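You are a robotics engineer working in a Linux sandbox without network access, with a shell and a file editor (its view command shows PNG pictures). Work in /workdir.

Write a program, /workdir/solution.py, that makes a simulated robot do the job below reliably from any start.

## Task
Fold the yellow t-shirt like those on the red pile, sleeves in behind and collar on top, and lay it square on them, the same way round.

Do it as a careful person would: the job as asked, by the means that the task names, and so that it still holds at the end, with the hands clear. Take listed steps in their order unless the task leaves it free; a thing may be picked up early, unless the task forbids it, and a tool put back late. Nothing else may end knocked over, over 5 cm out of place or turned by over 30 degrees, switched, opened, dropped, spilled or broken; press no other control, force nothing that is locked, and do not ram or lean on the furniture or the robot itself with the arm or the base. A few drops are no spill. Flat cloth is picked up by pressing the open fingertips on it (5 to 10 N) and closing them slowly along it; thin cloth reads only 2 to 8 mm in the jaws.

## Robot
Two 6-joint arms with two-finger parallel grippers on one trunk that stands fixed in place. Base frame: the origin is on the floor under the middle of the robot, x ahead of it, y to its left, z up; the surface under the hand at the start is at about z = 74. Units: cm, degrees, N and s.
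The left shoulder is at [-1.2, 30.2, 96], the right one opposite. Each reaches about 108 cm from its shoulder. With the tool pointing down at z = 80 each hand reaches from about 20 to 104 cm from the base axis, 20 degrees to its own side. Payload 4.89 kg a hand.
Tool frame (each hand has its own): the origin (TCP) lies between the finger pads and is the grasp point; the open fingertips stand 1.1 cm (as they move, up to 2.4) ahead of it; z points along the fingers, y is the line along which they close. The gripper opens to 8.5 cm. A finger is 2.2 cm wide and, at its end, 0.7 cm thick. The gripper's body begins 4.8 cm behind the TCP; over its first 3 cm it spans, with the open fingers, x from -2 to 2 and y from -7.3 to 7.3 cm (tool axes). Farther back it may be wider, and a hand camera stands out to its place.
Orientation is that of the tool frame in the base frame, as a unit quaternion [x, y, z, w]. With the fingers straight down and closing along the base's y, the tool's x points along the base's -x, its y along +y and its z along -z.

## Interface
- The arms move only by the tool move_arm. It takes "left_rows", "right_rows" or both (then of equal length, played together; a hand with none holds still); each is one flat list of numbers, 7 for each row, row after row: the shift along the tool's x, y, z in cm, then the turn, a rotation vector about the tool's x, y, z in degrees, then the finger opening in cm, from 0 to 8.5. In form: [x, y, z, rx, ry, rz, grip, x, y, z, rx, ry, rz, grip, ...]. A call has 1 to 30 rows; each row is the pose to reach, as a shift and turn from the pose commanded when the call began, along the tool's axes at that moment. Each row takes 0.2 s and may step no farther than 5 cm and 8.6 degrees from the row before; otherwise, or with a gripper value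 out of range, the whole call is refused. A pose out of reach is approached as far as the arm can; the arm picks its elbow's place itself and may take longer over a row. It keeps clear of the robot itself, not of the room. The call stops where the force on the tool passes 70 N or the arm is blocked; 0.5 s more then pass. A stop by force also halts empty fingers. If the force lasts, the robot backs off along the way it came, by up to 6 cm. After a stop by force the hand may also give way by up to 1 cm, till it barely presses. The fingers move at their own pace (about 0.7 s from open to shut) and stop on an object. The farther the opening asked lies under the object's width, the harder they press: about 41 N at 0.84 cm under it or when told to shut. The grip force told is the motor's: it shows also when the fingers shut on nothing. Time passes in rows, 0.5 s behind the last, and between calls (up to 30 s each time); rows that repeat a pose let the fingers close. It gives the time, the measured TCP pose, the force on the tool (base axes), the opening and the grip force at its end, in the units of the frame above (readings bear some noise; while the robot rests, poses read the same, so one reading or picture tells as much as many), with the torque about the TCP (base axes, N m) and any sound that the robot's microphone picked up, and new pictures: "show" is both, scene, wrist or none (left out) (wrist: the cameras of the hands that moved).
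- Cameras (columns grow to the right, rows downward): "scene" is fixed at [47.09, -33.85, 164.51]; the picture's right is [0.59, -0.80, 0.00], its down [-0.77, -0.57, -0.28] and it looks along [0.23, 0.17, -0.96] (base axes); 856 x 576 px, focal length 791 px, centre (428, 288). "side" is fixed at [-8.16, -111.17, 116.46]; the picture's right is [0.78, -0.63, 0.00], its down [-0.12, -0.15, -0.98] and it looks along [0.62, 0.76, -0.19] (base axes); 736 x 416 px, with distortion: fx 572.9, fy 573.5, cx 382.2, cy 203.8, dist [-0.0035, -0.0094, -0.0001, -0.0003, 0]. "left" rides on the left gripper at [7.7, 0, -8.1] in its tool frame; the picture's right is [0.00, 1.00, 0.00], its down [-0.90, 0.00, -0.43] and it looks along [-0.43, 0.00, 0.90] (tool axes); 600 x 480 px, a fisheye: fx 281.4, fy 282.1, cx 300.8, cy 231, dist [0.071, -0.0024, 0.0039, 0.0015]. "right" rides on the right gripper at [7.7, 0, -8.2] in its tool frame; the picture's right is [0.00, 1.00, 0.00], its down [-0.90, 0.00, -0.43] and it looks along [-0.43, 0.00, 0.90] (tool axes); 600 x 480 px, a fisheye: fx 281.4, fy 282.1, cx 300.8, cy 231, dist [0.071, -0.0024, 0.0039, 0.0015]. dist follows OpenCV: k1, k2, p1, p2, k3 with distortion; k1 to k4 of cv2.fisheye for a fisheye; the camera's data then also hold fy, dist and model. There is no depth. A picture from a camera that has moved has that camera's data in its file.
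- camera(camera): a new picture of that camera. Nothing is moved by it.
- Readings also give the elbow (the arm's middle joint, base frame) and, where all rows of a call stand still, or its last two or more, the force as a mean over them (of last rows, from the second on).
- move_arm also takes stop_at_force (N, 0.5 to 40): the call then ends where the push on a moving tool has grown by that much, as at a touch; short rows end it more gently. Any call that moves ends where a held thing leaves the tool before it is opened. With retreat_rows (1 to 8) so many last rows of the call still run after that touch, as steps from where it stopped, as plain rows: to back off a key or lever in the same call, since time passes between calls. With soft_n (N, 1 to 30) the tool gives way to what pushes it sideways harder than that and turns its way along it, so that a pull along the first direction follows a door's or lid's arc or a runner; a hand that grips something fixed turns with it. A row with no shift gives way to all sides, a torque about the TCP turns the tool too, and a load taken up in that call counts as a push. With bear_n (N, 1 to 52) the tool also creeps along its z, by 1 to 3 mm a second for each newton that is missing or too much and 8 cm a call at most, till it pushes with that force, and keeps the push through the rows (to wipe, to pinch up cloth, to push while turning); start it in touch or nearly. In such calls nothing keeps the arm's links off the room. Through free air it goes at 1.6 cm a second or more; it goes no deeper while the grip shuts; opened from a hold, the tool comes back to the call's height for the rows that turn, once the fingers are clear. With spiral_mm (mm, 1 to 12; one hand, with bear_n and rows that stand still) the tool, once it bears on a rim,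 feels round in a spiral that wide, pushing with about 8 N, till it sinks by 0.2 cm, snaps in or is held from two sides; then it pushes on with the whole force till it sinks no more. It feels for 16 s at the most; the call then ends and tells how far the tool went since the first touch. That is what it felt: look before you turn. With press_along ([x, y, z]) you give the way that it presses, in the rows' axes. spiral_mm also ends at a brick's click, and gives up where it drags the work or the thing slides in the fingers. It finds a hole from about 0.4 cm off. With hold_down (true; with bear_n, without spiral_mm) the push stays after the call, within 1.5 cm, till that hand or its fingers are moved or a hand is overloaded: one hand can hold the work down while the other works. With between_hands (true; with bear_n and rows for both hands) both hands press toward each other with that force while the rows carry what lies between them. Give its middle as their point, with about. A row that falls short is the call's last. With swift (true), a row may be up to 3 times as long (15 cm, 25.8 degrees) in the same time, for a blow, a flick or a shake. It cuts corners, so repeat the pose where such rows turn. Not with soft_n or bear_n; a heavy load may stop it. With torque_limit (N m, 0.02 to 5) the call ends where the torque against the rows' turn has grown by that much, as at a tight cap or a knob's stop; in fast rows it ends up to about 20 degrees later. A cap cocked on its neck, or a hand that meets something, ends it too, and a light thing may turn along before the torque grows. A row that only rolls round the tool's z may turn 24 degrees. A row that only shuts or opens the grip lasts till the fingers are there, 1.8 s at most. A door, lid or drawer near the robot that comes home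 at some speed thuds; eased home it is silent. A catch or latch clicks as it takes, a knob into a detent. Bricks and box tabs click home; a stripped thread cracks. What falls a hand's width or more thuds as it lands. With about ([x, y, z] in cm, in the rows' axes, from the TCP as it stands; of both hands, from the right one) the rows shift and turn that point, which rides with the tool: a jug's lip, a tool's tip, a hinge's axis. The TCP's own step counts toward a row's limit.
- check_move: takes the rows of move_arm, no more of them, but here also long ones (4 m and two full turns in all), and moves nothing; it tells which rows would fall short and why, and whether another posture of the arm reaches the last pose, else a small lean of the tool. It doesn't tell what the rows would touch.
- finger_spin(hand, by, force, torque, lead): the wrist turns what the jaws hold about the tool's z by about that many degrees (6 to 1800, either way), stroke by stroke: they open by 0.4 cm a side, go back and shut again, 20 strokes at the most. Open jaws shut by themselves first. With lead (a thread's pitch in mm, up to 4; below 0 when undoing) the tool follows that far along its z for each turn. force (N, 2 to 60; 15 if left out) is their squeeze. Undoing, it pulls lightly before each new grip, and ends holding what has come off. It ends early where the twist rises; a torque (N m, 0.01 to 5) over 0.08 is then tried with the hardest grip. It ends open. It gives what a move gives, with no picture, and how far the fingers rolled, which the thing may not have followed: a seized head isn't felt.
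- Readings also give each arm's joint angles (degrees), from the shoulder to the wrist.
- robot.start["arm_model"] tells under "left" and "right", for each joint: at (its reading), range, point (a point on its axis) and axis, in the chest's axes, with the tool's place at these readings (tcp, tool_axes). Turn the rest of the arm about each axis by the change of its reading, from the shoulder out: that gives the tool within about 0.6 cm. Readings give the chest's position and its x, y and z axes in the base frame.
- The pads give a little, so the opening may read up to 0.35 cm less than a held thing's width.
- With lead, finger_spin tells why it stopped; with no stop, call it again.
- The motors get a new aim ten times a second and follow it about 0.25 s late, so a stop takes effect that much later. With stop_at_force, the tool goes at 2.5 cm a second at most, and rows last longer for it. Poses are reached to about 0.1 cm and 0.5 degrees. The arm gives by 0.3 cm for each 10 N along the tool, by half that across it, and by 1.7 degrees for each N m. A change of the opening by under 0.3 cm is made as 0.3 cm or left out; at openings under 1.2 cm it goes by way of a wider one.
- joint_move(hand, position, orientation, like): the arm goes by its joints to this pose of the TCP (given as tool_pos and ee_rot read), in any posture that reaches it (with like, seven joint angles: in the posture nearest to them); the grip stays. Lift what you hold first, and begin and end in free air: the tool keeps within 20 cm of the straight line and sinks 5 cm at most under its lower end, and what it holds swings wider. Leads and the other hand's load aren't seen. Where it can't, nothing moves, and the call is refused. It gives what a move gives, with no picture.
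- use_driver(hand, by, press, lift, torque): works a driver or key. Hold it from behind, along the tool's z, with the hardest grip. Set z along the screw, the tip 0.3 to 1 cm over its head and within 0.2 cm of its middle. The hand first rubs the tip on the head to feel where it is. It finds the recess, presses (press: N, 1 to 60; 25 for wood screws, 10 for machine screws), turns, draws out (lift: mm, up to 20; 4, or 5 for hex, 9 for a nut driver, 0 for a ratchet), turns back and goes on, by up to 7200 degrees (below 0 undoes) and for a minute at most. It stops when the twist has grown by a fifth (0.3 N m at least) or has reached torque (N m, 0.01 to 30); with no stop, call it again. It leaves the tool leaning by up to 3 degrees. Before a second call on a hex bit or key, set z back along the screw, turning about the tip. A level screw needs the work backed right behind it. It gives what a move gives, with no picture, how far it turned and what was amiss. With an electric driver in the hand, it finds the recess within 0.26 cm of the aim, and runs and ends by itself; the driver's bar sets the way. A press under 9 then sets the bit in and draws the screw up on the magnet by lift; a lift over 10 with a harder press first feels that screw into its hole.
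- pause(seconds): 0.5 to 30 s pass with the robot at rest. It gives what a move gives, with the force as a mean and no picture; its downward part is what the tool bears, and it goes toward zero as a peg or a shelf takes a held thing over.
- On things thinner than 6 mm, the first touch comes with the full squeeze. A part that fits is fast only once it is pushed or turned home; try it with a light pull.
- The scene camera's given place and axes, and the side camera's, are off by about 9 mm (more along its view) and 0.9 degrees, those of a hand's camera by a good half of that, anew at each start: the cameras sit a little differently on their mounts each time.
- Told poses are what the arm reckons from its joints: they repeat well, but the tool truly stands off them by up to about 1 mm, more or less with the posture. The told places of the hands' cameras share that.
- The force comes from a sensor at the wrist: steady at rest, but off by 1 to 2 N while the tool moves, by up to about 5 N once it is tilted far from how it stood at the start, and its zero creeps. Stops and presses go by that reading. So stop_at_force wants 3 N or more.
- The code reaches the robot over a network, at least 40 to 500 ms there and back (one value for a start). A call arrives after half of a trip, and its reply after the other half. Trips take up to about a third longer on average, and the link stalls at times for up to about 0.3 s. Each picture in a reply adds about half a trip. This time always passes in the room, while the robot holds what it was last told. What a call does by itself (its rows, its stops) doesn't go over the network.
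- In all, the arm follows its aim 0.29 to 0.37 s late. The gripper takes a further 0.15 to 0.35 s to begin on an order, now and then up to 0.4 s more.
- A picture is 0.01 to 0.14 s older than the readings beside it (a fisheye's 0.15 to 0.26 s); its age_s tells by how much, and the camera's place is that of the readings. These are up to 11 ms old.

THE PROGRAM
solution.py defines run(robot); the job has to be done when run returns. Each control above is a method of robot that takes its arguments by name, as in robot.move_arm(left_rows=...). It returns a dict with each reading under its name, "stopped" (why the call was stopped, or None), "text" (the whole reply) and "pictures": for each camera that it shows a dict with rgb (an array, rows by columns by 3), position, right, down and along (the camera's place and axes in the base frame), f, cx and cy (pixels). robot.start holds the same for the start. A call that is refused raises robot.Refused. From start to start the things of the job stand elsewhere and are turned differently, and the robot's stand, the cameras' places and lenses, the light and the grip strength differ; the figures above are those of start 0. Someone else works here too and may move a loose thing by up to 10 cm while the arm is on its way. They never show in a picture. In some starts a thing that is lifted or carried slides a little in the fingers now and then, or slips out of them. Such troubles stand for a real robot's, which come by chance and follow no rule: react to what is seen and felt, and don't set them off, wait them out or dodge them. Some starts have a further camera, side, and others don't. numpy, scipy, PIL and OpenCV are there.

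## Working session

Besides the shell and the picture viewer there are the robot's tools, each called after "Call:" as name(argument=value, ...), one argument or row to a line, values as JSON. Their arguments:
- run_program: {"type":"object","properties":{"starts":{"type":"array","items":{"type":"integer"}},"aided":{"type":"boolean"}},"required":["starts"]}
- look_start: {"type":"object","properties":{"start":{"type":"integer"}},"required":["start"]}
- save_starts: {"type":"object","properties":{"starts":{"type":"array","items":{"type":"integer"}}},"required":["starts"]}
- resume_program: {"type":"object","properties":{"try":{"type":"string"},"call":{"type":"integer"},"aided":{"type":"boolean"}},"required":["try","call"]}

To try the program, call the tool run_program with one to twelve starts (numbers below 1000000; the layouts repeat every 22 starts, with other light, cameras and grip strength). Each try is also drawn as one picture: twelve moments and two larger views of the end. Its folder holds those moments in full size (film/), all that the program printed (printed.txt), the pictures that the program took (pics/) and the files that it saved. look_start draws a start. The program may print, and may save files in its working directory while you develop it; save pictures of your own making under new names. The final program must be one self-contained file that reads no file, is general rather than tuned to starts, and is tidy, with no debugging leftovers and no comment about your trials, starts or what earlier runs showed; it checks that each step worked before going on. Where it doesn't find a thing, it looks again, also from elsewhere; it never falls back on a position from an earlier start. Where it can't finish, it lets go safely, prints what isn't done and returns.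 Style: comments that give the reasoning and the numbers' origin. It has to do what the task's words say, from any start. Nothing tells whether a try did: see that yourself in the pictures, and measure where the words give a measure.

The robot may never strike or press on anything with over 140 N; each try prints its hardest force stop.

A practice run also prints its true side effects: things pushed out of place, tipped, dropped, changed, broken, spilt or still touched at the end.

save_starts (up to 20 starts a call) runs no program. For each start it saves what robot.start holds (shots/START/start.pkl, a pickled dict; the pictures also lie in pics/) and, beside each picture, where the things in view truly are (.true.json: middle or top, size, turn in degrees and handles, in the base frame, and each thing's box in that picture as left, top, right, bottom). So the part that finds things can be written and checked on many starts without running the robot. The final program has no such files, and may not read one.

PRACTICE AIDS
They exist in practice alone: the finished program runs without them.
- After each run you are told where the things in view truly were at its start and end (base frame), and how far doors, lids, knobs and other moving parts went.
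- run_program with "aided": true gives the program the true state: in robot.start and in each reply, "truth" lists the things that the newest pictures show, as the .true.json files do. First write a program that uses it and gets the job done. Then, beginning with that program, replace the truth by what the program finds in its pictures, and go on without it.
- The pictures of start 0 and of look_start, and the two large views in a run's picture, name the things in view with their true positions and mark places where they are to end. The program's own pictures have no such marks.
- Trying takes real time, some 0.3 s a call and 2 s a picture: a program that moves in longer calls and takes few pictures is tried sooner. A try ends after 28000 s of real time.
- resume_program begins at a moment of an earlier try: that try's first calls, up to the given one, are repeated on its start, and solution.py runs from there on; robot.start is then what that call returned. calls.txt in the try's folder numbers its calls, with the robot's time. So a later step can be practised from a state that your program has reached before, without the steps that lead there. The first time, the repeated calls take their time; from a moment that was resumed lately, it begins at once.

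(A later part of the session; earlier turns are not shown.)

Call:
run_program(
  starts=[0,1,3,4,6,7,8,12,13,17,21,22],
  aided=true,
)

```text
start 0: the program ran to its end; ended at 43 s after 13 calls; force stops 0; side effects: none; picture: runs/005_start0/film.png
truly, at the start (base frame, cm): yellow t-shirt middle [69.9, -32.2, 76.6], its own corners (two of the hem, then the upper outer ends) [[64.9, -28.9, 74.6], [70.3, -28.5, 74.2], [67.7, -34.9, 74.1], [82.0, -24.0, 74.7]], the middle of its top edge [75.3, -33.4, 74.2], 20% lying open; folded red t-shirt middle [45.0, -61.6, 77.1], turned -137.0 degrees; folded red t-shirt middle [44.9, -63.0, 75.0], turned -140.0 degrees
truly, at the end (base frame, cm): yellow t-shirt middle [80.4, -25.3, 75.6], its own corners (two of the hem, then the upper outer ends) [[75.6, -16.0, 78.0], [56.1, -30.1, 76.5], [65.6, -15.2, 75.0], [107.9, -34.8, 75.3]], the middle of its top edge [80.6, -29.3, 75.6], 37% lying open
 {'centre': [61.4, -37.0, 104.8], 'corners': [[65.9, -26.0, 89.2], [55.6, -35.2, 89.3], [59.8, -45.6, 104.2], [66.6, -44.4, 85.2]], 'top_z': 135.0, 'own_corners': [[57.6, -36.6, 95.4], [64.4, -40.2, 79.5], [56.1, -35.6, 84.3], [60.0, -39.0, 134.4]], 'lies_open': 0.1, 'neck': [58.5, -43.8, 109.7]}
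move t=27.9 rt=745 None left [50.26, -39.71, 125.99] F[-0.3, -1.0, -1.7] w0.47 q[55.7, 40.5, 0.0, 48.0, 148.1, 99.3, 5.1] right [82.18, -58.07, 125.98] F[-0.5, -0.9, 0.3] w0.28 q[-29.8, 29.3, 0.0, 44.3, 89.9, 64.4, 19.0]
    {'centre': [59.4, -45.2, 118.3], 'corners': [[83.6, -57.3, 123.4], [47.2, -37.7, 99.3], [47.7, -41.6, 101.7], [84.1, -58.6, 124.2]], 'top_z': 128.5, 'own_corners': [[51.2, -40.7, 125.4], [48.1, -37.5, 98.6], [47.4, -38.7, 115.1], [83.4, -58.3, 124.6]], 'lies_open': 0.19, 'neck': [57.4, -49.8, 118.7]}
    side {'centre': [59.4, -45.2, 118.3], 'corners': [[83.6, -57.3, 123.4], [47.6, -37.5, 99.3], [48.5, -43.0, 106.0], [84.1, -58.6, 124.2]], 'top_z': 128.5, 'own_corners': [[51.2, -40.7, 125.4], [48.4, -37.4, 98.5], [47.5, -38.6, 115.0], [83.4, -58.3, 124.6]], 'lies_open': 0.19, 'neck': [57.4, -49.8, 118.7]}
move t=35.5 rt=837 None left [74.27, -15.75, 79.89] F[-0.6, -1.2, -0.3] w0.47 q[28.5, 58.8, 0.0, 76.5, 179.2, 78.5, -11.5] right [106.09, -33.96, 79.96] F[-1.3, -0.9, 1.2] w0.28 q[-9.0, 73.9, 0.0, 39.4, 148.2, 65.2, 44.0]
    {'centre': [80.4, -25.4, 76.1], 'corners': [[107.2, -32.1, 77.6], [65.4, -16.3, 74.1], [56.1, -32.2, 75.2], [108.3, -34.4, 78.5]], 'top_z': 82.1, 'own_corners': [[75.1, -16.6, 79.0], [56.1, -30.1, 76.5], [65.8, -16.1, 75.5], [107.6, -34.1, 78.8]], 'lies_open': 0.35, 'neck': [80.6, -29.5, 76.0]}
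move t=41.9 rt=857 None left [35.51, -4.99, 105.0] F[-0.3, -1.0, -0.8] w4.0 q[43.3, -2.6, 0.0, 129.2, 171.6, 88.7, -1.3] right [63.81, -47.59, 124.9] F[-0.5, -0.6, 0.8] w8.53 q[-27.0, 4.4, 0.0, 73.6, 84.4, 71.0, 19.0]
    {'centre': [80.4, -25.3, 75.6], 'corners': [[107.7, -33.6, 74.7], [65.6, -15.2, 75.0], [56.1, -32.2, 75.2], [108.2, -35.1, 74.5]], 'top_z': 80.9, 'own_corners': [[75.6, -16.0, 78.0], [56.1, -30.1, 76.5], [65.6, -15.2, 75.0], [107.9, -34.8, 75.3]], 'lies_open': 0.37, 'neck': [80.6, -29.3, 75.6]}
    side {'centre': [80.4, -25.3, 75.6], 'corners': [[107.7, -33.6, 74.7], [65.6, -15.2, 75.0], [56.1, -32.2, 75.2], [108.2, -35.1, 74.5]], 'top_z': 80.9, 'own_corners': [[75.6, -16.0, 78.0], [56.1, -30.1, 76.5], [65.6, -15.2, 75.0], [107.9, -34.8, 75.3]], 'lies_open': 0.37, 'neck': [80.6, -29.3, 75.6]}
1798095552.7775207

start 1: the program ran to its end; ended at 37 s after 13 calls; force stops 0; side effects: none; picture: runs/005_start1/film.png
truly, at the start (base frame, cm): yellow t-shirt middle [67.7, -35.4, 76.6], its own corners (two of the hem, then the upper outer ends) [[62.4, -32.6, 74.6], [67.7, -31.7, 74.2], [65.7, -38.3, 74.1], [78.8, -26.0, 74.7]], the middle of its top edge [73.2, -36.1, 74.2], 20% lying open; folded red t-shirt middle [38.8, -66.1, 77.1], turned -128.0 degrees; folded red t-shirt middle [39.7, -67.2, 75.0], turned -130.0 degrees
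truly, at the end (base frame, cm): yellow t-shirt middle [81.0, -25.7, 75.7], its own corners (two of the hem, then the upper outer ends) [[76.1, -17.4, 78.4], [66.1, -31.6, 74.9], [65.8, -26.0, 76.0], [108.9, -33.5, 75.4]], the middle of its top edge [81.6, -37.6, 74.2], 37% lying open
   {'centre': [60.4, -37.1, 104.8], 'corners': [[69.3, -32.7, 83.7], [56.9, -31.7, 86.9], [55.0, -42.1, 93.2], [64.9, -44.4, 104.3]], 'top_z': 135.0, 'own_corners': [[56.7, -37.5, 95.4], [66.2, -32.5, 79.6], [58.3, -40.6, 84.4], [60.8, -39.2, 134.4]], 'lies_open': 0.1, 'neck': [62.5, -42.8, 109.4]}
move t=25.1 rt=846 None left [50.38, -39.58, 126.04] F[0.8, -2.5, -0.5] w0.43 q[55.6, 40.4, 0.0, 48.1, 148.2, 99.2, 5.2] right [82.17, -58.09, 126.08] F[-0.6, 1.3, -0.1] w0.29 q[-29.8, 29.4, 0.0, 44.1, 89.7, 64.2, 18.7]
    {'centre': [59.4, -45.2, 118.0], 'corners': [[84.1, -58.5, 124.1], [50.8, -36.4, 109.3], [45.1, -44.4, 113.5], [84.1, -58.5, 124.1]], 'top_z': 127.9, 'own_corners': [[52.3, -41.5, 125.1], [52.2, -42.2, 102.6], [48.5, -40.6, 110.8], [83.5, -58.5, 124.7]], 'lies_open': 0.18, 'neck': [61.8, -49.1, 109.2]}
    side {'centre': [59.4, -45.1, 118.0], 'corners': [[84.1, -58.5, 124.1], [51.1, -36.3, 109.4], [45.2, -44.2, 113.4], [84.1, -58.5, 124.1]], 'top_z': 127.8, 'own_corners': [[52.3, -41.5, 125.1], [52.6, -41.9, 102.6], [48.7, -40.5, 110.8], [83.5, -58.5, 124.7]], 'lies_open': 0.17, 'neck': [61.9, -49.0, 109.2]}
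move t=31.4 rt=1056 None left [74.33, -15.88, 79.88] F[0.6, -2.3, 0.8] w0.43 q[28.5, 59.0, 0.0, 76.3, 179.2, 78.4, -11.9] right [106.28, -34.2, 79.98] F[-1.1, 1.6, 0.6] w0.29 q[-9.1, 74.2, 0.0, 38.8, 148.3, 65.1, 44.0]
    {'centre': [81.0, -25.7, 76.0], 'corners': [[108.6, -34.5, 78.4], [73.9, -15.3, 78.1], [61.0, -26.2, 75.1], [108.6, -34.5, 78.4]], 'top_z': 81.2, 'own_corners': [[76.0, -17.6, 78.3], [66.1, -31.6, 75.0], [65.9, -25.9, 76.1], [107.9, -34.5, 78.9]], 'lies_open': 0.36, 'neck': [81.6, -37.6, 74.2]}
move t=37.0 rt=1109 None left [35.62, -5.02, 105.1] F[0.6, -2.2, 1.2] w4.03 q[43.2, -2.5, 0.0, 129.1, 171.5, 88.5, -1.2] right [63.99, -47.57, 125.08] F[-0.4, 0.6, 0.4] w8.51 q[-26.8, 4.7, 0.0, 73.0, 84.2, 71.1, 19.0]
    {'centre': [81.0, -25.7, 75.7], 'corners': [[109.1, -33.2, 74.3], [74.3, -15.1, 77.8], [61.0, -26.2, 75.1], [87.1, -40.2, 74.2]], 'top_z': 80.8, 'own_corners': [[76.1, -17.4, 78.4], [66.1, -31.6, 74.9], [65.8, -26.0, 76.0], [108.9, -33.5, 75.4]], 'lies_open': 0.37, 'neck': [81.6, -37.6, 74.2]}
    side {'centre': [81.0, -25.7, 75.7], 'corners': [[109.1, -33.2, 74.3], [74.3, -15.1, 77.8], [61.0, -26.2, 75.1], [87.1, -40.2, 74.2]], 'top_z': 80.8, 'own_corners': [[76.1, -17.4, 78.4], [66.1, -31.6, 74.9], [65.8, -26.0, 76.0], [108.9, -33.5, 75.4]], 'lies_open': 0.37, 'neck': [81.6, -37.6, 74.2]}
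1798095500.9357634

start 3: the program crashed; ended at 12 s after 5 calls; force stops 0; side effects: tee is still touched; picture: runs/005_start3/film.png
truly, at the start (base frame, cm): yellow t-shirt middle [76.5, -38.4, 76.6], its own corners (two of the hem, then the upper outer ends) [[70.5, -38.6, 74.6], [74.6, -35.2, 74.2], [76.2, -41.9, 74.1], [81.6, -24.7, 74.7]], the middle of its top edge [81.6, -36.3, 74.2], 20% lying open; folded red t-shirt middle [54.9, -69.7, 77.1], turned -135.0 degrees; folded red t-shirt middle [55.0, -70.9, 75.0], turned -138.0 degrees
truly, at the end (base frame, cm): yellow t-shirt middle [59.5, -41.9, 104.3], its own corners (two of the hem, then the upper outer ends) [[65.2, -35.9, 95.3], [57.4, -41.4, 78.6], [61.4, -41.9, 84.0], [60.6, -37.9, 133.6]], the middle of its top edge [63.9, -38.8, 108.5], 13% lying open
case /workdir/runs/005_start3 1798094771.7977266
move t=3.1 rt=15 None left [37.6, -9.99, 104.01] F[-4.0, -4.7, 2.8] w8.51 q[46.5, 21.6, 0.0, 131.3, 227.8, 91.3, 0.3] right [81.27, -25.42, 88.1] F[0.2, 0.3, 0.1] w4.0 q[2.4, 44.0, 0.0, 67.3, 110.9, 90.1, -67.3]
    {'centre': [76.5, -38.4, 76.6], 'corners': [[80.6, -24.0, 74.8], [63.7, -37.1, 74.5], [72.3, -51.1, 76.9], [88.4, -39.3, 74.3]], 'top_z': 82.0, 'own_corners': [[70.5, -38.6, 74.6], [74.6, -35.2, 74.2], [76.2, -41.9, 74.1], [81.6, -24.7, 74.7]], 'lies_open': 0.2, 'neck': [81.6, -36.3, 74.2]}
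move t=6.5 rt=68 None right [81.48, -25.39, 76.65] F[-2.2, 1.0, 11.5] w0.29 q[2.4, 51.6, 0.0, 72.1, 124.1, 90.0, -66.9]
    {'centre': [76.6, -38.4, 76.6], 'corners': [[81.9, -24.2, 74.4], [63.7, -37.1, 74.5], [72.3, -51.1, 77.0], [88.4, -39.3, 74.3]], 'top_z': 82.1, 'own_corners': [[70.5, -38.5, 74.6], [74.6, -35.2, 74.2], [76.2, -41.9, 74.1], [81.8, -24.7, 74.8]], 'lies_open': 0.2, 'neck': [81.6, -36.3, 74.2]}
move t=11.3 rt=226 None right [60.27, -38.63, 135.44] F[0.5, 0.8, -0.5] w0.29 q[-10.8, 14.6, 0.0, 40.3, 54.7, 89.7, -80.7]
    {'centre': [60.9, -40.4, 104.3], 'corners': [[60.6, -30.4, 92.9], [54.9, -30.6, 89.5], [60.2, -50.2, 86.3], [70.4, -44.5, 88.6]], 'top_z': 134.5, 'own_corners': [[66.8, -35.1, 95.8], [59.9, -38.6, 78.7], [63.5, -39.2, 84.2], [60.6, -37.9, 133.6]], 'lies_open': 0.12, 'neck': [64.7, -38.4, 108.8]}
turn 88.36006207724569
Traceback (most recent call last):
  File "solution.py", line 25, in run
    b.go(right=[(H,down(yaw+turn*(i+1)/n),0) for i in range(n)],hold=4,rstep=20)
    ~~~~^^^^^^^^^^^^^^^^^^^^^^^^^^^^^^^^^^^^^^^^^^^^^^^^^^^^^^^^^^^^^^^^^^^^^^^^
  File "/workdir/xlib.py", line 47, in go
    s.play(path,**kw)
    ~~~~~~^^^^^^^^^^^
  File "/workdir/xlib.py", line 60, in play
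    s.s=s.r.move_arm(**args); s.rep('move',path)
        ~~~~~~~~~~~~^^^^^^^^
Refused: row 1 steps farther than a row can; nothing moved

start 4: the program ran to its end; ended at 41 s after 13 calls; force stops 0; side effects: none; picture: runs/005_start4/film.png
truly, at the start (base frame, cm): yellow t-shirt middle [74.4, -39.2, 76.6], its own corners (two of the hem, then the upper outer ends) [[68.4, -39.4, 74.6], [72.6, -35.9, 74.2], [74.1, -42.7, 74.1], [79.6, -25.5, 74.7]], the middle of its top edge [79.5, -37.1, 74.2], 20% lying open; folded red t-shirt middle [49.4, -72.0, 77.1], turned -164.0 degrees; folded red t-shirt middle [49.3, -72.8, 75.0], turned -167.0 degrees
truly, at the end (base frame, cm): yellow t-shirt middle [79.8, -29.5, 75.4], its own corners (two of the hem, then the upper outer ends) [[74.5, -39.3, 74.5], [62.5, -29.5, 74.2], [64.3, -23.3, 75.2], [108.8, -32.5, 75.4]], the middle of its top edge [81.4, -38.4, 74.6], 46% lying open
9, 0.9]
    {'centre': [60.6, -37.1, 104.6], 'corners': [[63.4, -28.0, 86.6], [52.6, -36.5, 92.4], [60.6, -46.5, 104.7], [68.7, -40.3, 83.2]], 'top_z': 134.9, 'own_corners': [[56.3, -36.8, 95.3], [66.1, -37.5, 79.1], [54.9, -38.2, 84.2], [60.2, -39.0, 134.3]], 'lies_open': 0.1, 'neck': [58.9, -43.4, 109.4]}
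move t=27.5 rt=735 None left [50.24, -39.69, 125.97] F[0.2, 2.8, 1.0] w0.2 q[55.8, 40.5, 0.0, 47.8, 147.7, 99.5, 5.5] right [82.18, -58.08, 125.98] F[0.2, 0.7, -1.0] w0.29 q[-29.7, 29.3, 0.0, 44.2, 89.8, 64.4, 19.2]
    {'centre': [61.7, -46.1, 111.8], 'corners': [[83.7, -57.2, 123.3], [54.8, -34.9, 101.7], [46.9, -41.0, 111.5], [83.8, -58.2, 124.3]], 'top_z': 126.4, 'own_corners': [[67.1, -44.1, 89.8], [52.0, -36.0, 100.5], [50.1, -37.1, 110.5], [83.4, -58.2, 124.6]], 'lies_open': 0.18, 'neck': [64.5, -50.5, 105.7]}
    side {'centre': [61.5, -46.4, 111.8], 'corners': [[83.7, -57.2, 123.3], [53.3, -34.6, 101.6], [46.7, -41.6, 111.5], [83.8, -58.2, 124.3]], 'top_z': 126.4, 'own_corners': [[66.6, -45.1, 89.7], [51.0, -36.7, 100.3], [49.7, -37.8, 110.4], [83.4, -58.2, 124.6]], 'lies_open': 0.18, 'neck': [64.4, -50.6, 105.7]}
move t=34.1 rt=802 None left [74.54, -15.89, 80.05] F[-0.7, 2.1, 1.4] w0.2 q[28.3, 59.0, 0.0, 75.9, 178.8, 78.1, -11.9] right [106.3, -33.96, 80.08] F[0.7, 0.7, -1.2] w0.29 q[-9.1, 74.3, 0.0, 38.6, 148.0, 64.8, 43.9]
    {'centre': [79.9, -29.5, 75.6], 'corners': [[108.2, -32.9, 77.9], [71.1, -16.8, 75.4], [59.6, -31.0, 74.4], [80.4, -45.5, 74.9]], 'top_z': 79.9, 'own_corners': [[74.5, -39.3, 74.5], [62.5, -29.5, 74.2], [64.3, -23.3, 75.2], [107.7, -34.0, 78.9]], 'lies_open': 0.46, 'neck': [81.4, -38.4, 74.6]}
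move t=40.1 rt=816 None left [35.44, -5.14, 104.79] F[-0.4, 1.8, 1.5] w4.0 q[43.7, -2.1, 0.0, 129.3, 172.3, 89.2, -1.0] right [63.73, -47.24, 125.02] F[0.4, -0.2, -0.3] w8.48 q[-26.6, 4.0, 0.0, 74.0, 84.9, 71.3, 19.8]
    {'centre': [79.8, -29.5, 75.4], 'corners': [[109.3, -31.8, 74.6], [71.0, -16.8, 75.5], [61.9, -38.1, 75.4], [80.4, -45.5, 74.9]], 'top_z': 80.0, 'own_corners': [[74.5, -39.3, 74.5], [62.5, -29.5, 74.2], [64.3, -23.3, 75.2], [108.8, -32.5, 75.4]], 'lies_open': 0.46, 'neck': [81.4, -38.4, 74.6]}
    side {'centre': [79.8, -29.5, 75.4], 'corners': [[109.3, -31.8, 74.6], [71.0, -16.8, 75.5], [61.9, -38.1, 75.4], [80.4, -45.5, 74.9]], 'top_z': 80.0, 'own_corners': [[74.5, -39.3, 74.5], [62.5, -29.5, 74.2], [64.3, -23.3, 75.2], [108.8, -32.5, 75.4]], 'lies_open': 0.46, 'neck': [81.4, -38.4, 74.6]}
1798095543.0865562

start 6: the program ran to its end; ended at 40 s after 13 calls; force stops 0; side effects: none; picture: runs/005_start6/film.png
truly, at the start (base frame, cm): yellow t-shirt middle [68.6, -36.1, 76.6], its own corners (two of the hem, then the upper outer ends) [[62.9, -34.4, 74.6], [67.9, -32.4, 74.2], [67.2, -39.3, 74.1], [77.7, -24.7, 74.8]], the middle of its top edge [74.1, -35.7, 74.2], 20% lying open; folded red t-shirt middle [55.0, -69.9, 77.1], turned -141.0 degrees; folded red t-shirt middle [54.6, -71.5, 75.0], turned -143.0 degrees
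truly, at the end (base frame, cm): yellow t-shirt middle [79.7, -26.6, 75.3], its own corners (two of the hem, then the upper outer ends) [[76.3, -17.6, 78.4], [53.4, -35.4, 75.3], [65.6, -17.3, 75.5], [108.7, -34.3, 75.3]], the middle of its top edge [80.6, -31.2, 76.0], 40% lying open
4]
    {'centre': [63.2, -36.9, 104.7], 'corners': [[67.9, -28.7, 91.6], [54.3, -37.1, 114.6], [61.2, -46.0, 83.5], [73.7, -33.6, 89.1]], 'top_z': 135.0, 'own_corners': [[63.1, -34.9, 95.3], [62.1, -42.0, 79.3], [62.3, -34.7, 83.8], [59.8, -38.8, 134.5]], 'lies_open': 0.11, 'neck': [55.0, -39.8, 109.4]}
move t=27.5 rt=944 None left [50.28, -39.71, 125.99] F[1.3, -3.3, -0.3] w0.4 q[55.7, 40.5, 0.0, 48.0, 148.3, 99.5, 5.3] right [82.07, -58.16, 125.87] F[-1.0, 1.8, -1.3] w0.27 q[-29.9, 29.1, 0.0, 44.7, 89.9, 64.3, 19.0]
    {'centre': [59.8, -45.1, 116.0], 'corners': [[83.5, -57.4, 123.2], [43.3, -38.3, 97.2], [43.4, -40.2, 96.1], [83.7, -58.4, 124.2]], 'top_z': 127.4, 'own_corners': [[52.5, -41.8, 125.1], [43.2, -39.1, 96.3], [47.3, -41.2, 114.7], [83.3, -58.4, 124.6]], 'lies_open': 0.18, 'neck': [58.9, -49.0, 115.4]}
    side {'centre': [59.8, -45.1, 116.0], 'corners': [[83.5, -57.4, 123.2], [43.6, -37.4, 97.2], [43.5, -39.3, 96.2], [83.7, -58.4, 124.3]], 'top_z': 127.4, 'own_corners': [[52.4, -41.8, 125.1], [43.4, -38.1, 96.4], [47.3, -41.1, 114.7], [83.2, -58.4, 124.6]], 'lies_open': 0.18, 'neck': [58.9, -49.1, 115.4]}
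move t=33.7 rt=1108 None left [74.38, -15.57, 80.04] F[1.3, -2.6, 1.2] w0.36 q[28.2, 58.7, 0.0, 76.6, 178.9, 78.0, -12.3] right [106.12, -33.96, 79.97] F[-1.3, 1.5, -1.2] w0.27 q[-9.0, 73.9, 0.0, 39.4, 148.3, 65.3, 43.9]
    {'centre': [79.8, -26.5, 75.6], 'corners': [[107.2, -32.2, 77.5], [65.6, -16.0, 74.6], [53.4, -35.4, 75.3], [108.2, -33.9, 78.2]], 'top_z': 81.0, 'own_corners': [[76.3, -17.5, 78.4], [53.4, -35.4, 75.3], [65.9, -17.1, 75.6], [107.5, -34.1, 78.9]], 'lies_open': 0.39, 'neck': [80.6, -31.1, 76.3]}
move t=38.8 rt=1132 None left [35.5, -5.26, 104.93] F[1.6, -2.9, 0.2] w3.97 q[43.9, -2.1, 0.0, 129.0, 172.0, 89.6, -0.8] right [63.89, -47.8, 124.99] F[-0.3, 0.3, -0.7] w8.53 q[-27.3, 4.5, 0.0, 73.4, 84.2, 70.6, 18.9]
    {'centre': [79.7, -26.6, 75.3], 'corners': [[108.6, -33.7, 74.9], [65.3, -16.1, 74.7], [53.4, -35.4, 75.3], [108.7, -34.8, 74.5]], 'top_z': 80.6, 'own_corners': [[76.3, -17.6, 78.4], [53.4, -35.4, 75.3], [65.6, -17.3, 75.5], [108.7, -34.3, 75.3]], 'lies_open': 0.4, 'neck': [80.6, -31.2, 76.0]}
    side {'centre': [79.7, -26.6, 75.3], 'corners': [[108.6, -33.7, 74.9], [65.3, -16.1, 74.7], [53.4, -35.4, 75.3], [108.7, -34.8, 74.5]], 'top_z': 80.6, 'own_corners': [[76.3, -17.6, 78.4], [53.4, -35.4, 75.3], [65.6, -17.3, 75.5], [108.7, -34.3, 75.3]], 'lies_open': 0.4, 'neck': [80.6, -31.2, 76.0]}
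1798095528.7924714

start 7: the program ran to its end; ended at 37 s after 13 calls; force stops 0; side effects: none; picture: runs/005_start7/film.png
truly, at the start (base frame, cm): yellow t-shirt middle [69.7, -31.8, 76.6], its own corners (two of the hem, then the upper outer ends) [[63.9, -30.3, 74.6], [68.9, -28.2, 74.2], [68.4, -35.0, 74.1], [78.4, -20.1, 74.7]], the middle of its top edge [75.2, -31.2, 74.2], 21% lying open; folded red t-shirt middle [44.7, -70.2, 77.1], turned -123.0 degrees; folded red t-shirt middle [45.7, -71.1, 75.0], turned -125.0 degrees
truly, at the end (base frame, cm): yellow t-shirt middle [79.9, -29.0, 75.2], its own corners (two of the hem, then the upper outer ends) [[74.1, -41.3, 74.2], [64.2, -28.8, 74.1], [63.2, -23.3, 74.1], [109.1, -33.6, 75.3]], the middle of its top edge [81.3, -38.8, 74.6], 48% lying open
94.4, 1.0]
    {'centre': [59.9, -37.0, 104.6], 'corners': [[68.5, -39.2, 83.3], [61.4, -27.4, 86.7], [51.8, -37.1, 89.9], [62.3, -46.4, 104.6]], 'top_z': 135.1, 'own_corners': [[57.1, -36.9, 95.2], [65.5, -37.0, 79.1], [54.9, -39.0, 84.2], [60.3, -39.0, 134.7]], 'lies_open': 0.1, 'neck': [60.1, -44.3, 109.7]}
move t=23.9 rt=647 None left [50.31, -39.7, 125.99] F[3.5, -2.2, -2.2] w0.2 q[55.6, 40.5, 0.0, 47.7, 147.7, 99.1, 5.4] right [82.18, -58.09, 126.01] F[0.3, -0.2, 0.7] w0.28 q[-29.7, 29.3, 0.0, 44.3, 89.9, 64.6, 19.2]
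    {'centre': [61.7, -46.0, 112.0], 'corners': [[83.9, -58.2, 123.8], [54.4, -35.1, 100.9], [46.2, -41.1, 112.1], [83.9, -58.5, 124.4]], 'top_z': 126.3, 'own_corners': [[67.2, -45.5, 89.5], [53.4, -35.3, 100.5], [49.3, -37.8, 110.2], [83.2, -58.3, 124.9]], 'lies_open': 0.2, 'neck': [63.7, -52.3, 106.1]}
    side {'centre': [61.5, -46.1, 112.0], 'corners': [[83.9, -58.2, 123.8], [54.3, -34.3, 101.6], [46.1, -41.3, 112.1], [83.9, -58.5, 124.4]], 'top_z': 126.3, 'own_corners': [[67.0, -45.9, 89.5], [51.5, -35.2, 100.5], [49.0, -38.2, 110.2], [83.2, -58.4, 124.9]], 'lies_open': 0.2, 'neck': [63.8, -52.3, 106.0]}
move t=30.6 rt=788 None left [74.5, -15.64, 80.16] F[2.6, -2.4, -1.6] w0.2 q[28.3, 58.7, 0.0, 76.3, 178.9, 78.4, -12.1] right [106.32, -33.93, 80.23] F[0.7, -0.1, 0.4] w0.28 q[-9.0, 74.2, 0.0, 38.4, 147.5, 64.7, 43.8]
    {'centre': [79.9, -29.0, 75.4], 'corners': [[108.5, -33.9, 78.4], [72.2, -16.7, 75.4], [59.7, -34.3, 75.1], [78.5, -45.8, 75.3]], 'top_z': 80.2, 'own_corners': [[74.1, -41.3, 74.2], [64.2, -28.8, 74.1], [63.2, -23.1, 74.2], [107.5, -34.1, 79.3]], 'lies_open': 0.48, 'neck': [81.3, -38.7, 74.7]}
move t=36.3 rt=803 None left [35.51, -5.13, 104.97] F[3.0, -2.2, -1.9] w4.0 q[43.5, -2.3, 0.0, 129.1, 171.8, 88.9, -1.0] right [63.52, -47.38, 124.71] F[0.5, 0.3, 0.7] w8.52 q[-27.0, 3.6, 0.0, 74.9, 85.2, 70.8, 19.3]
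    {'centre': [79.9, -29.0, 75.2], 'corners': [[109.5, -32.7, 74.6], [72.2, -16.8, 75.4], [59.7, -34.4, 75.1], [78.5, -45.8, 75.3]], 'top_z': 80.2, 'own_corners': [[74.1, -41.3, 74.2], [64.2, -28.8, 74.1], [63.2, -23.3, 74.1], [109.1, -33.6, 75.3]], 'lies_open': 0.48, 'neck': [81.3, -38.8, 74.6]}
    side {'centre': [79.9, -29.0, 75.2], 'corners': [[109.5, -32.7, 74.6], [72.2, -16.8, 75.4], [59.7, -34.4, 75.1], [78.5, -45.8, 75.3]], 'top_z': 80.2, 'own_corners': [[74.1, -41.3, 74.2], [64.2, -28.8, 74.1], [63.2, -23.3, 74.1], [109.1, -33.6, 75.3]], 'lies_open': 0.48, 'neck': [81.3, -38.8, 74.6]}
1798095523.90271

start 8: the program crashed; ended at 12 s after 5 calls; force stops 0; side effects: tee is still touched; picture: runs/005_start8/film.png
truly, at the start (base frame, cm): yellow t-shirt middle [68.9, -33.0, 76.6], its own corners (two of the hem, then the upper outer ends) [[63.5, -30.5, 74.6], [68.7, -29.2, 74.2], [67.1, -35.9, 74.1], [79.6, -23.0, 74.7]], the middle of its top edge [74.4, -33.3, 74.2], 21% lying open; folded red t-shirt middle [48.9, -77.4, 77.1], turned -133.0 degrees; folded red t-shirt middle [49.2, -78.6, 75.0], turned -135.0 degrees
truly, at the end (base frame, cm): yellow t-shirt middle [58.1, -40.8, 104.6], its own corners (two of the hem, then the upper outer ends) [[61.3, -34.6, 95.2], [55.5, -36.2, 79.2], [63.4, -44.0, 84.5], [60.6, -37.5, 133.8]], the middle of its top edge [62.4, -34.9, 109.1], 12% lying open
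case /workdir/runs/005_start8 1798094694.6813145
move t=3.1 rt=20 None left [37.65, -10.01, 103.98] F[-1.4, 1.6, -0.9] w8.53 q[46.5, 21.7, 0.0, 131.2, 227.9, 91.4, 0.5] right [78.95, -23.5, 88.12] F[-0.1, 0.2, 0.2] w4.0 q[4.0, 41.5, 0.0, 71.9, 113.1, 90.2, -38.9]
    {'centre': [68.9, -33.0, 76.6], 'corners': [[79.0, -21.9, 74.8], [58.0, -26.0, 74.5], [59.5, -42.5, 77.0], [79.2, -39.1, 74.3]], 'top_z': 82.0, 'own_corners': [[63.5, -30.5, 74.6], [68.7, -29.2, 74.2], [67.1, -35.9, 74.1], [79.6, -23.0, 74.7]], 'lies_open': 0.21, 'neck': [74.4, -33.3, 74.2]}
move t=6.7 rt=110 None right [79.14, -23.44, 76.57] F[-1.9, 2.0, 11.2] w0.28 q[3.8, 49.6, 0.0, 76.1, 125.7, 89.5, -39.6]
    {'centre': [69.0, -33.0, 76.6], 'corners': [[80.0, -22.6, 74.3], [58.0, -26.0, 74.5], [59.5, -42.4, 77.0], [79.2, -39.1, 74.3]], 'top_z': 82.1, 'own_corners': [[63.5, -30.4, 74.6], [68.7, -29.2, 74.2], [67.1, -35.9, 74.1], [79.8, -22.9, 74.9]], 'lies_open': 0.2, 'neck': [74.5, -33.3, 74.2]}
move t=11.3 rt=273 None right [59.98, -38.07, 135.52] F[-0.1, 0.3, -0.6] w0.28 q[-10.1, 13.9, 0.0, 41.2, 55.3, 90.2, -52.6]
    {'centre': [59.4, -38.9, 104.6], 'corners': [[63.7, -30.8, 96.1], [53.1, -30.7, 83.2], [55.6, -48.4, 88.1], [60.9, -48.6, 90.8]], 'top_z': 134.8, 'own_corners': [[63.6, -31.8, 95.9], [56.3, -33.3, 79.3], [65.8, -39.9, 84.7], [60.6, -37.5, 133.8]], 'lies_open': 0.12, 'neck': [63.6, -33.2, 109.8]}
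turn 71.97039610320758
Traceback (most recent call last):
  File "solution.py", line 25, in run
    b.go(right=[(H,down(yaw+turn*(i+1)/n),0) for i in range(n)],hold=4,rstep=20)
    ~~~~^^^^^^^^^^^^^^^^^^^^^^^^^^^^^^^^^^^^^^^^^^^^^^^^^^^^^^^^^^^^^^^^^^^^^^^^
  File "/workdir/xlib.py", line 47, in go
    s.play(path,**kw)
    ~~~~~~^^^^^^^^^^^
  File "/workdir/xlib.py", line 60, in play
    s.s=s.r.move_arm(**args); s.rep('move',path)
        ~~~~~~~~~~~~^^^^^^^^
Refused: row 1 steps farther than a row can; nothing moved

start 12: the program ran to its end; ended at 36 s after 13 calls; force stops 0; side effects: none; picture: runs/005_start12/film.png
truly, at the start (base frame, cm): yellow t-shirt middle [66.1, -39.2, 76.6], its own corners (two of the hem, then the upper outer ends) [[60.1, -39.3, 74.6], [64.3, -35.9, 74.2], [65.7, -42.7, 74.1], [71.3, -25.6, 74.7]], the middle of its top edge [71.2, -37.1, 74.2], 20% lying open; folded red t-shirt middle [50.7, -80.0, 77.1], turned -130.0 degrees; folded red t-shirt middle [51.5, -81.2, 75.0], turned -132.0 degrees
truly, at the end (base frame, cm): yellow t-shirt middle [79.0, -28.2, 75.3], its own corners (two of the hem, then the upper outer ends) [[70.9, -40.7, 74.2], [61.2, -26.6, 74.2], [61.5, -21.7, 74.1], [107.9, -32.9, 75.2]], the middle of its top edge [80.3, -38.2, 74.6], 43% lying open
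t=1007 stopped in row 22 (left hand): the arm was blocked (forearm on something outside); the commanded pose is now the measured one left [72.19, -17.79, 82.27] F[0.8, 0.3, 0.3] w0.31 q[30.7, 56.4, 0.0, 77.4, 177.7, 79.8, -10.1] right [104.24, -35.64, 82.16] F[-0.4, -1.7, -1.8] w0.29 q[-10.0, 68.7, 0.0, 44.9, 145.3, 65.9, 41.7]
    {'centre': [78.9, -28.6, 76.0], 'corners': [[103.8, -32.8, 79.8], [61.4, -20.3, 75.0], [70.6, -43.3, 75.8], [106.0, -35.8, 80.7]], 'top_z': 82.9, 'own_corners': [[70.9, -40.7, 74.2], [61.2, -26.6, 74.3], [61.5, -21.7, 74.2], [105.3, -35.8, 81.1]], 'lies_open': 0.39, 'neck': [80.3, -38.2, 74.6]}
time_s: 31.4
left_tool_pos: [72.19, -17.79, 82.27]
left_ee_rot: [0.353, 0.854, -0.147, 0.352]
left_ft_force: [0.8, 0.3, 0.3]
left_moment: [0.04, 0.05, -0.02]
left_grip_width: 0.31
left_grip_force: 6.1
left_joint angles: [30.7, 56.4, 0.0, 77.4, 177.7, 79.8, -10.1]
left_elbow: [36.12, 23.39, 119.49]
right_tool_pos: [104.24, -35.64, 82.16]
right_ee_rot: [0.359, 0.871, 0.266, 0.202]
right_ft_force: [-0.4, -1.7, -1.8]
right_moment: [0.23, -0.15, 0.15]
right_grip_width: 0.29
right_grip_force: 30.1
right_joint angles: [-10.0, 68.7, 0.0, 44.9, 145.3, 65.9, 41.7]
right_elbow: [45.11, -48.2, 111.41]
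left joints allow a turn about the tool's z of: [160.0, -180.0]
right joints allow a turn about the tool's z of: [130.0, -210.0]
the left forearm leant on something, up to 32 N
chest position: [0.01, 0.01, 96.0]
chest axes: [[1.0, 0.0004, 0.0], [-0.0004, 1.0, -0.0002], [0.0, 0.0002, 1.0]]
stops so far: 1
stopped in row 22 (left hand): the arm was blocked (forearm on something outside); the commanded pose is now the measured one
move t=35.8 rt=1073 None left [35.59, -4.92, 104.94] F[-0.4, -0.5, 0.9] w4.0 q[43.2, -2.6, 0.0, 129.3, 171.6, 88.6, -1.2] right [63.75, -47.72, 125.1] F[0.0, -1.2, -1.4] w8.53 q[-27.1, 4.3, 0.0, 73.4, 84.2, 71.2, 19.2]
    {'centre': [79.0, -28.2, 75.3], 'corners': [[77.0, -15.1, 76.9], [61.1, -20.3, 74.8], [70.6, -43.3, 75.8], [108.1, -33.3, 74.4]], 'top_z': 79.4, 'own_corners': [[70.9, -40.7, 74.2], [61.2, -26.6, 74.2], [61.5, -21.7, 74.1], [107.9, -32.9, 75.2]], 'lies_open': 0.43, 'neck': [80.3, -38.2, 74.6]}
    side {'centre': [79.0, -28.2, 75.3], 'corners': [[77.0, -15.1, 76.9], [61.1, -20.3, 74.8], [70.6, -43.3, 75.8], [108.1, -33.3, 74.4]], 'top_z': 79.4, 'own_corners': [[70.9, -40.7, 74.2], [61.2, -26.6, 74.2], [61.5, -21.7, 74.1], [107.9, -32.9, 75.2]], 'lies_open': 0.43, 'neck': [80.3, -38.2, 74.6]}
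1798095491.1293094

start 13: the program ran to its end; ended at 39 s after 13 calls; force stops 0; side effects: none; picture: runs/005_start13/film.png
truly, at the start (base frame, cm): yellow t-shirt middle [74.4, -40.3, 76.6], its own corners (two of the hem, then the upper outer ends) [[69.0, -37.7, 74.6], [74.3, -36.6, 74.2], [72.5, -43.2, 74.1], [85.3, -30.6, 74.7]], the middle of its top edge [79.9, -40.8, 74.2], 20% lying open; folded red t-shirt middle [53.0, -67.1, 77.1], turned -125.0 degrees; folded red t-shirt middle [54.0, -68.0, 75.0], turned -128.0 degrees
truly, at the end (base frame, cm): yellow t-shirt middle [88.1, -49.5, 76.1], its own corners (two of the hem, then the upper outer ends) [[89.1, -53.3, 74.2], [90.3, -59.7, 74.4], [76.6, -59.3, 74.1], [108.3, -30.2, 75.4]], the middle of its top edge [94.4, -53.2, 74.8], 30% lying open
06.3, 92.3, 0.9]
    {'centre': [62.0, -36.8, 104.7], 'corners': [[72.0, -30.8, 89.1], [62.4, -28.3, 88.2], [53.4, -43.4, 104.8], [62.4, -45.5, 83.4]], 'top_z': 135.0, 'own_corners': [[62.0, -36.0, 95.2], [62.3, -41.2, 79.3], [59.2, -35.2, 84.0], [59.8, -38.9, 134.4]], 'lies_open': 0.11, 'neck': [54.4, -40.5, 109.7]}
move t=25.0 rt=658 None left [50.28, -39.63, 126.01] F[1.3, -0.9, -1.3] w0.0 q[55.6, 40.4, 0.0, 48.1, 148.3, 99.2, 5.5] right [82.22, -58.03, 125.96] F[-0.6, 0.5, -0.6] w0.28 q[-29.8, 29.3, 0.0, 44.3, 89.9, 64.2, 18.8]
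    {'centre': [79.7, -54.7, 94.8], 'corners': [[89.1, -49.9, 85.7], [68.7, -50.4, 78.6], [76.3, -60.9, 80.6], [88.9, -62.0, 74.2]], 'top_z': 125.0, 'own_corners': [[89.3, -52.0, 85.6], [89.2, -60.9, 74.4], [76.7, -56.1, 74.5], [83.5, -58.3, 124.6]], 'lies_open': 0.13, 'neck': [85.3, -58.3, 98.5]}
    side {'centre': [80.3, -55.9, 94.6], 'corners': [[86.7, -48.1, 85.8], [68.9, -53.1, 78.3], [72.9, -58.7, 74.5], [89.8, -60.4, 74.1]], 'top_z': 125.0, 'own_corners': [[87.6, -48.8, 85.8], [89.7, -59.3, 74.2], [75.6, -57.8, 74.1], [83.5, -58.3, 124.6]], 'lies_open': 0.11, 'neck': [87.6, -59.4, 99.0]}
move t=31.9 rt=817 None left [74.49, -15.58, 80.07] F[1.2, -0.7, -0.4] w0.0 q[28.3, 58.8, 0.0, 76.4, 179.0, 78.3, -12.1] right [106.29, -33.9, 80.11] F[-0.6, 0.8, -0.2] w0.28 q[-9.0, 74.2, 0.0, 38.6, 147.9, 65.0, 44.2]
    {'centre': [88.2, -49.5, 76.3], 'corners': [[105.9, -31.1, 77.9], [71.6, -55.6, 74.5], [80.7, -63.8, 75.6], [108.5, -34.2, 78.6]], 'top_z': 80.0, 'own_corners': [[89.1, -53.3, 74.2], [90.3, -59.7, 74.4], [76.6, -59.3, 74.1], [107.8, -34.1, 79.0]], 'lies_open': 0.29, 'neck': [94.4, -53.1, 74.8]}
move t=37.9 rt=833 None left [35.61, -5.06, 105.15] F[1.6, -0.2, -0.9] w4.0 q[43.4, -2.6, 0.0, 128.8, 171.1, 88.9, -1.1] right [63.75, -47.52, 124.84] F[-0.8, 0.1, 0.0] w8.52 q[-27.0, 4.2, 0.0, 73.9, 84.4, 70.9, 19.1]
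    {'centre': [88.1, -49.5, 76.1], 'corners': [[108.4, -29.4, 74.6], [71.5, -55.7, 74.4], [80.7, -63.9, 75.5], [108.8, -30.0, 74.7]], 'top_z': 79.9, 'own_corners': [[89.1, -53.3, 74.2], [90.3, -59.7, 74.4], [76.6, -59.3, 74.1], [108.3, -30.2, 75.4]], 'lies_open': 0.3, 'neck': [94.4, -53.2, 74.8]}
    side {'centre': [88.1, -49.5, 76.1], 'corners': [[108.4, -29.4, 74.6], [71.5, -55.7, 74.4], [80.7, -63.9, 75.5], [108.8, -30.0, 74.7]], 'top_z': 79.9, 'own_corners': [[89.1, -53.3, 74.2], [90.3, -59.7, 74.4], [76.6, -59.3, 74.1], [108.3, -30.2, 75.4]], 'lies_open': 0.3, 'neck': [94.4, -53.2, 74.8]}
1798095520.6498268

start 17: the program crashed; ended at 15 s after 5 calls; force stops 0; side effects: tee is still touched; picture: runs/005_start17/film.png
truly, at the start (base frame, cm): yellow t-shirt middle [74.4, -40.6, 76.6], its own corners (two of the hem, then the upper outer ends) [[69.2, -37.8, 74.6], [74.5, -36.9, 74.2], [72.4, -43.5, 74.1], [85.8, -31.5, 74.7]], the middle of its top edge [79.9, -41.4, 74.2], 20% lying open; folded red t-shirt middle [43.7, -70.4, 77.1], turned -116.0 degrees; folded red t-shirt middle [44.8, -71.2, 75.0], turned -119.0 degrees
truly, at the end (base frame, cm): yellow t-shirt middle [58.2, -40.6, 104.7], its own corners (two of the hem, then the upper outer ends) [[62.0, -31.7, 95.9], [54.8, -36.0, 79.3], [63.3, -43.9, 84.5], [61.0, -37.8, 133.9]], the middle of its top edge [62.3, -34.8, 109.4], 13% lying open
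case /workdir/runs/005_start17 1798094396.5810564
move t=4.3 rt=22 None left [37.62, -10.04, 103.97] F[-0.8, 1.2, -5.6] w8.51 q[46.6, 21.7, 0.0, 131.2, 227.9, 91.5, 0.5] right [85.19, -32.11, 88.16] F[-1.4, 0.3, -0.1] w4.0 q[-2.5, 47.8, 0.0, 60.3, 107.8, 90.1, -41.2]
    {'centre': [74.4, -40.6, 76.6], 'corners': [[85.3, -30.3, 74.8], [64.1, -33.0, 74.5], [64.4, -49.5, 77.0], [84.3, -47.5, 74.3]], 'top_z': 82.0, 'own_corners': [[69.2, -37.8, 74.6], [74.5, -36.9, 74.2], [72.4, -43.5, 74.1], [85.8, -31.5, 74.7]], 'lies_open': 0.2, 'neck': [79.9, -41.4, 74.2]}
move t=8.0 rt=134 None right [85.18, -31.93, 76.55] F[-2.3, 1.8, 9.9] w0.32 q[-2.5, 54.9, 0.0, 65.4, 120.4, 89.8, -40.9]
    {'centre': [74.5, -40.7, 76.7], 'corners': [[86.3, -31.2, 74.3], [64.1, -33.0, 74.5], [64.4, -49.4, 77.0], [84.3, -47.5, 74.3]], 'top_z': 82.1, 'own_corners': [[69.2, -37.7, 74.6], [74.5, -36.9, 74.2], [72.4, -43.5, 74.1], [86.0, -31.4, 75.0]], 'lies_open': 0.2, 'neck': [79.9, -41.4, 74.2]}
move t=13.8 rt=405 None right [60.28, -38.27, 135.53] F[-1.0, 0.0, -0.9] w0.32 q[-10.3, 14.4, 0.0, 40.5, 55.0, 90.0, -48.7]
    {'centre': [57.8, -40.8, 104.8], 'corners': [[62.3, -30.7, 96.2], [50.5, -33.4, 84.0], [52.2, -51.3, 89.3], [65.0, -43.2, 89.6]], 'top_z': 134.8, 'own_corners': [[62.6, -31.8, 96.0], [53.8, -36.7, 79.3], [62.3, -44.5, 84.4], [61.0, -37.8, 133.9]], 'lies_open': 0.13, 'neck': [62.3, -35.0, 109.3]}
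turn 61.437949004334826
Traceback (most recent call last):
  File "solution.py", line 25, in run
    b.go(right=[(H,down(yaw+turn*(i+1)/n),0) for i in range(n)],hold=4,rstep=20)
    ~~~~^^^^^^^^^^^^^^^^^^^^^^^^^^^^^^^^^^^^^^^^^^^^^^^^^^^^^^^^^^^^^^^^^^^^^^^^
  File "/workdir/xlib.py", line 47, in go
    s.play(path,**kw)
    ~~~~~~^^^^^^^^^^^
  File "/workdir/xlib.py", line 60, in play
    s.s=s.r.move_arm(**args); s.rep('move',path)
        ~~~~~~~~~~~~^^^^^^^^
Refused: row 1 steps farther than a row can; nothing moved

start 21: the program ran to its end; ended at 37 s after 13 calls; force stops 0; side effects: none; picture: runs/005_start21/film.png
truly, at the start (base frame, cm): yellow t-shirt middle [69.5, -36.6, 76.6], its own corners (two of the hem, then the upper outer ends) [[63.6, -35.5, 74.6], [68.4, -33.0, 74.2], [68.4, -39.9, 74.1], [77.4, -24.4, 74.7]], the middle of its top edge [74.9, -35.6, 74.2], 20% lying open; folded red t-shirt middle [56.6, -67.7, 77.1], turned -122.0 degrees; folded red t-shirt middle [57.7, -68.6, 75.0], turned -125.0 degrees
truly, at the end (base frame, cm): yellow t-shirt middle [79.8, -26.5, 75.4], its own corners (two of the hem, then the upper outer ends) [[75.7, -17.2, 77.8], [54.6, -33.6, 75.5], [65.7, -15.5, 74.4], [107.8, -34.2, 75.0]], the middle of its top edge [80.9, -28.8, 75.1], 39% lying open
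{'centre': [63.1, -37.2, 103.9], 'corners': [[72.0, -31.4, 90.4], [54.3, -41.8, 89.2], [59.4, -46.8, 82.8], [73.6, -36.5, 88.1]], 'top_z': 135.0, 'own_corners': [[62.4, -34.7, 94.9], [60.1, -42.5, 78.8], [61.3, -32.7, 83.2], [60.1, -38.5, 134.0]], 'lies_open': 0.11, 'neck': [56.3, -37.7, 108.1]}
move t=25.5 rt=800 None left [50.32, -39.63, 125.97] F[-1.3, -1.5, -1.9] w0.53 q[55.7, 40.4, 0.0, 48.1, 148.2, 99.5, 5.2] right [82.15, -58.1, 126.1] F[-2.0, 1.0, -1.1] w0.29 q[-29.7, 29.3, 0.0, 44.1, 89.7, 64.6, 19.2]
    {'centre': [59.6, -44.9, 116.7], 'corners': [[83.8, -58.2, 124.2], [49.2, -34.0, 96.6], [47.7, -39.4, 120.3], [83.8, -58.2, 124.2]], 'top_z': 128.0, 'own_corners': [[52.2, -41.6, 125.4], [49.2, -34.0, 96.6], [48.3, -38.3, 114.6], [83.3, -57.9, 124.4]], 'lies_open': 0.19, 'neck': [57.7, -49.5, 118.9]}
    side {'centre': [59.6, -44.9, 116.7], 'corners': [[83.8, -58.2, 124.2], [49.8, -33.5, 96.7], [47.7, -39.4, 120.3], [83.8, -58.2, 124.2]], 'top_z': 128.0, 'own_corners': [[52.2, -41.6, 125.4], [49.8, -33.5, 96.7], [48.4, -38.2, 114.6], [83.3, -57.9, 124.4]], 'lies_open': 0.19, 'neck': [57.7, -49.5, 118.9]}
move t=31.4 rt=989 None left [74.21, -15.83, 79.82] F[-0.8, -0.7, -1.5] w0.53 q[28.4, 58.9, 0.0, 76.6, 179.3, 78.1, -11.6] right [106.19, -33.79, 80.08] F[-2.6, 0.4, -1.5] w0.29 q[-9.0, 74.0, 0.0, 39.0, 147.9, 64.9, 43.7]
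    {'centre': [79.9, -26.5, 75.8], 'corners': [[106.5, -31.2, 77.9], [66.0, -15.7, 74.6], [54.5, -34.2, 74.6], [108.2, -33.7, 78.5]], 'top_z': 81.5, 'own_corners': [[76.0, -17.7, 78.6], [54.6, -33.6, 75.5], [66.0, -15.7, 74.6], [107.7, -33.4, 78.6]], 'lies_open': 0.38, 'neck': [80.8, -29.1, 75.8]}
move t=36.7 rt=1017 None left [35.56, -5.06, 105.05] F[-1.5, -0.4, -1.5] w4.0 q[43.3, -2.5, 0.0, 129.0, 171.2, 88.8, -1.0] right [63.79, -47.62, 124.91] F[-1.2, 0.7, -0.9] w8.52 q[-27.1, 4.1, 0.0, 74.0, 84.9, 70.9, 19.3]
    {'centre': [79.8, -26.5, 75.4], 'corners': [[108.7, -33.9, 74.5], [65.7, -15.5, 74.4], [54.5, -34.2, 74.5], [108.4, -34.5, 74.4]], 'top_z': 80.1, 'own_corners': [[75.7, -17.2, 77.8], [54.6, -33.6, 75.5], [65.7, -15.5, 74.4], [107.8, -34.2, 75.0]], 'lies_open': 0.39, 'neck': [80.9, -28.8, 75.1]}
    side {'centre': [79.8, -26.5, 75.4], 'corners': [[108.7, -33.9, 74.5], [65.7, -15.5, 74.4], [54.5, -34.2, 74.5], [108.4, -34.5, 74.4]], 'top_z': 80.1, 'own_corners': [[75.7, -17.2, 77.8], [54.6, -33.6, 75.5], [65.7, -15.5, 74.4], [107.8, -34.2, 75.0]], 'lies_open': 0.39, 'neck': [80.9, -28.8, 75.1]}
1798095523.3439496

start 22: the program ran to its end; ended at 35 s after 13 calls; force stops 0; side effects: none; picture: runs/005_start22/film.png
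truly, at the start (base frame, cm): yellow t-shirt middle [69.9, -32.2, 76.6], its own corners (two of the hem, then the upper outer ends) [[64.9, -28.9, 74.6], [70.3, -28.5, 74.2], [67.7, -34.9, 74.1], [82.0, -24.0, 74.7]], the middle of its top edge [75.3, -33.4, 74.2], 20% lying open; folded red t-shirt middle [45.0, -61.6, 77.1], turned -137.0 degrees; folded red t-shirt middle [44.9, -63.0, 75.0], turned -140.0 degrees
truly, at the end (base frame, cm): yellow t-shirt middle [92.5, -52.1, 75.9], its own corners (two of the hem, then the upper outer ends) [[82.5, -53.4, 76.5], [79.9, -57.8, 74.2], [87.2, -52.5, 74.1], [109.1, -32.0, 74.6]], the middle of its top edge [91.8, -48.9, 75.7], 31% lying open
    {'centre': [62.4, -40.4, 104.3], 'corners': [[73.4, -42.0, 91.2], [54.9, -35.8, 114.9], [53.1, -44.0, 83.0], [71.1, -46.2, 89.9]], 'top_z': 134.8, 'own_corners': [[59.9, -38.2, 94.9], [56.5, -43.1, 78.9], [64.8, -35.2, 84.0], [59.7, -37.7, 133.7]], 'lies_open': 0.11, 'neck': [55.3, -37.9, 109.3]}
move t=24.3 rt=775 None left [50.27, -39.68, 125.97] F[-1.1, -0.7, -1.4] w0.05 q[55.7, 40.4, 0.0, 48.1, 148.2, 99.2, 5.2] right [82.23, -58.03, 126.08] F[-0.4, 1.2, -0.1] w0.28 q[-29.7, 29.5, 0.0, 43.7, 89.4, 64.5, -161.2]
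    {'centre': [84.7, -58.6, 95.0], 'corners': [[94.6, -58.3, 81.2], [75.7, -55.7, 95.1], [75.9, -64.6, 74.5], [94.6, -63.8, 78.8]], 'top_z': 125.1, 'own_corners': [[80.5, -53.9, 85.6], [79.9, -57.8, 74.2], [86.1, -51.9, 74.9], [82.6, -56.8, 124.0]], 'lies_open': 0.12, 'neck': [77.3, -56.0, 100.6]}
    side {'centre': [85.1, -58.8, 94.9], 'corners': [[95.8, -57.7, 81.5], [78.1, -54.7, 105.8], [75.9, -64.6, 74.6], [93.0, -63.9, 78.9]], 'top_z': 125.1, 'own_corners': [[81.1, -56.2, 85.3], [79.9, -57.8, 74.2], [85.6, -52.0, 74.9], [82.6, -56.8, 124.0]], 'lies_open': 0.12, 'neck': [77.8, -57.3, 100.4]}
move t=29.8 rt=962 None left [74.33, -15.72, 79.98] F[-1.3, -0.3, -0.8] w0.05 q[28.3, 58.8, 0.0, 76.5, 179.3, 77.9, -11.8] right [106.24, -33.91, 80.04] F[-1.1, 0.9, 0.8] w0.28 q[-8.9, 74.2, 0.0, 38.9, 148.2, 65.2, -136.2]
    {'centre': [92.5, -52.1, 76.2], 'corners': [[109.9, -34.4, 78.1], [106.9, -32.2, 78.1], [75.8, -64.6, 74.2], [90.7, -67.2, 75.0]], 'top_z': 80.7, 'own_corners': [[82.5, -53.4, 76.6], [79.9, -57.8, 74.2], [87.3, -52.5, 74.1], [107.0, -32.5, 78.2]], 'lies_open': 0.31, 'neck': [91.9, -48.8, 75.8]}
move t=34.8 rt=1030 None left [35.4, -5.28, 104.98] F[-1.3, -0.4, -0.9] w4.05 q[43.8, -2.2, 0.0, 128.8, 171.5, 89.2, -0.8] right [63.82, -47.56, 124.97] F[-0.7, 0.7, 0.3] w8.53 q[-27.1, 4.3, 0.0, 73.7, 84.3, 70.8, -160.9]
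    {'centre': [92.5, -52.1, 75.9], 'corners': [[110.1, -34.0, 75.3], [108.2, -31.5, 74.7], [75.8, -64.6, 74.2], [90.7, -67.2, 75.0]], 'top_z': 80.7, 'own_corners': [[82.5, -53.4, 76.5], [79.9, -57.8, 74.2], [87.2, -52.5, 74.1], [109.1, -32.0, 74.6]], 'lies_open': 0.31, 'neck': [91.8, -48.9, 75.7]}
    side {'centre': [92.5, -52.1, 75.9], 'corners': [[110.1, -34.0, 75.3], [108.2, -31.5, 74.7], [75.8, -64.6, 74.2], [90.7, -67.2, 75.0]], 'top_z': 80.7, 'own_corners': [[82.5, -53.4, 76.5], [79.9, -57.8, 74.2], [87.2, -52.5, 74.1], [109.1, -32.0, 74.6]], 'lies_open': 0.31, 'neck': [91.8, -48.9, 75.7]}
1798095427.5343468
```

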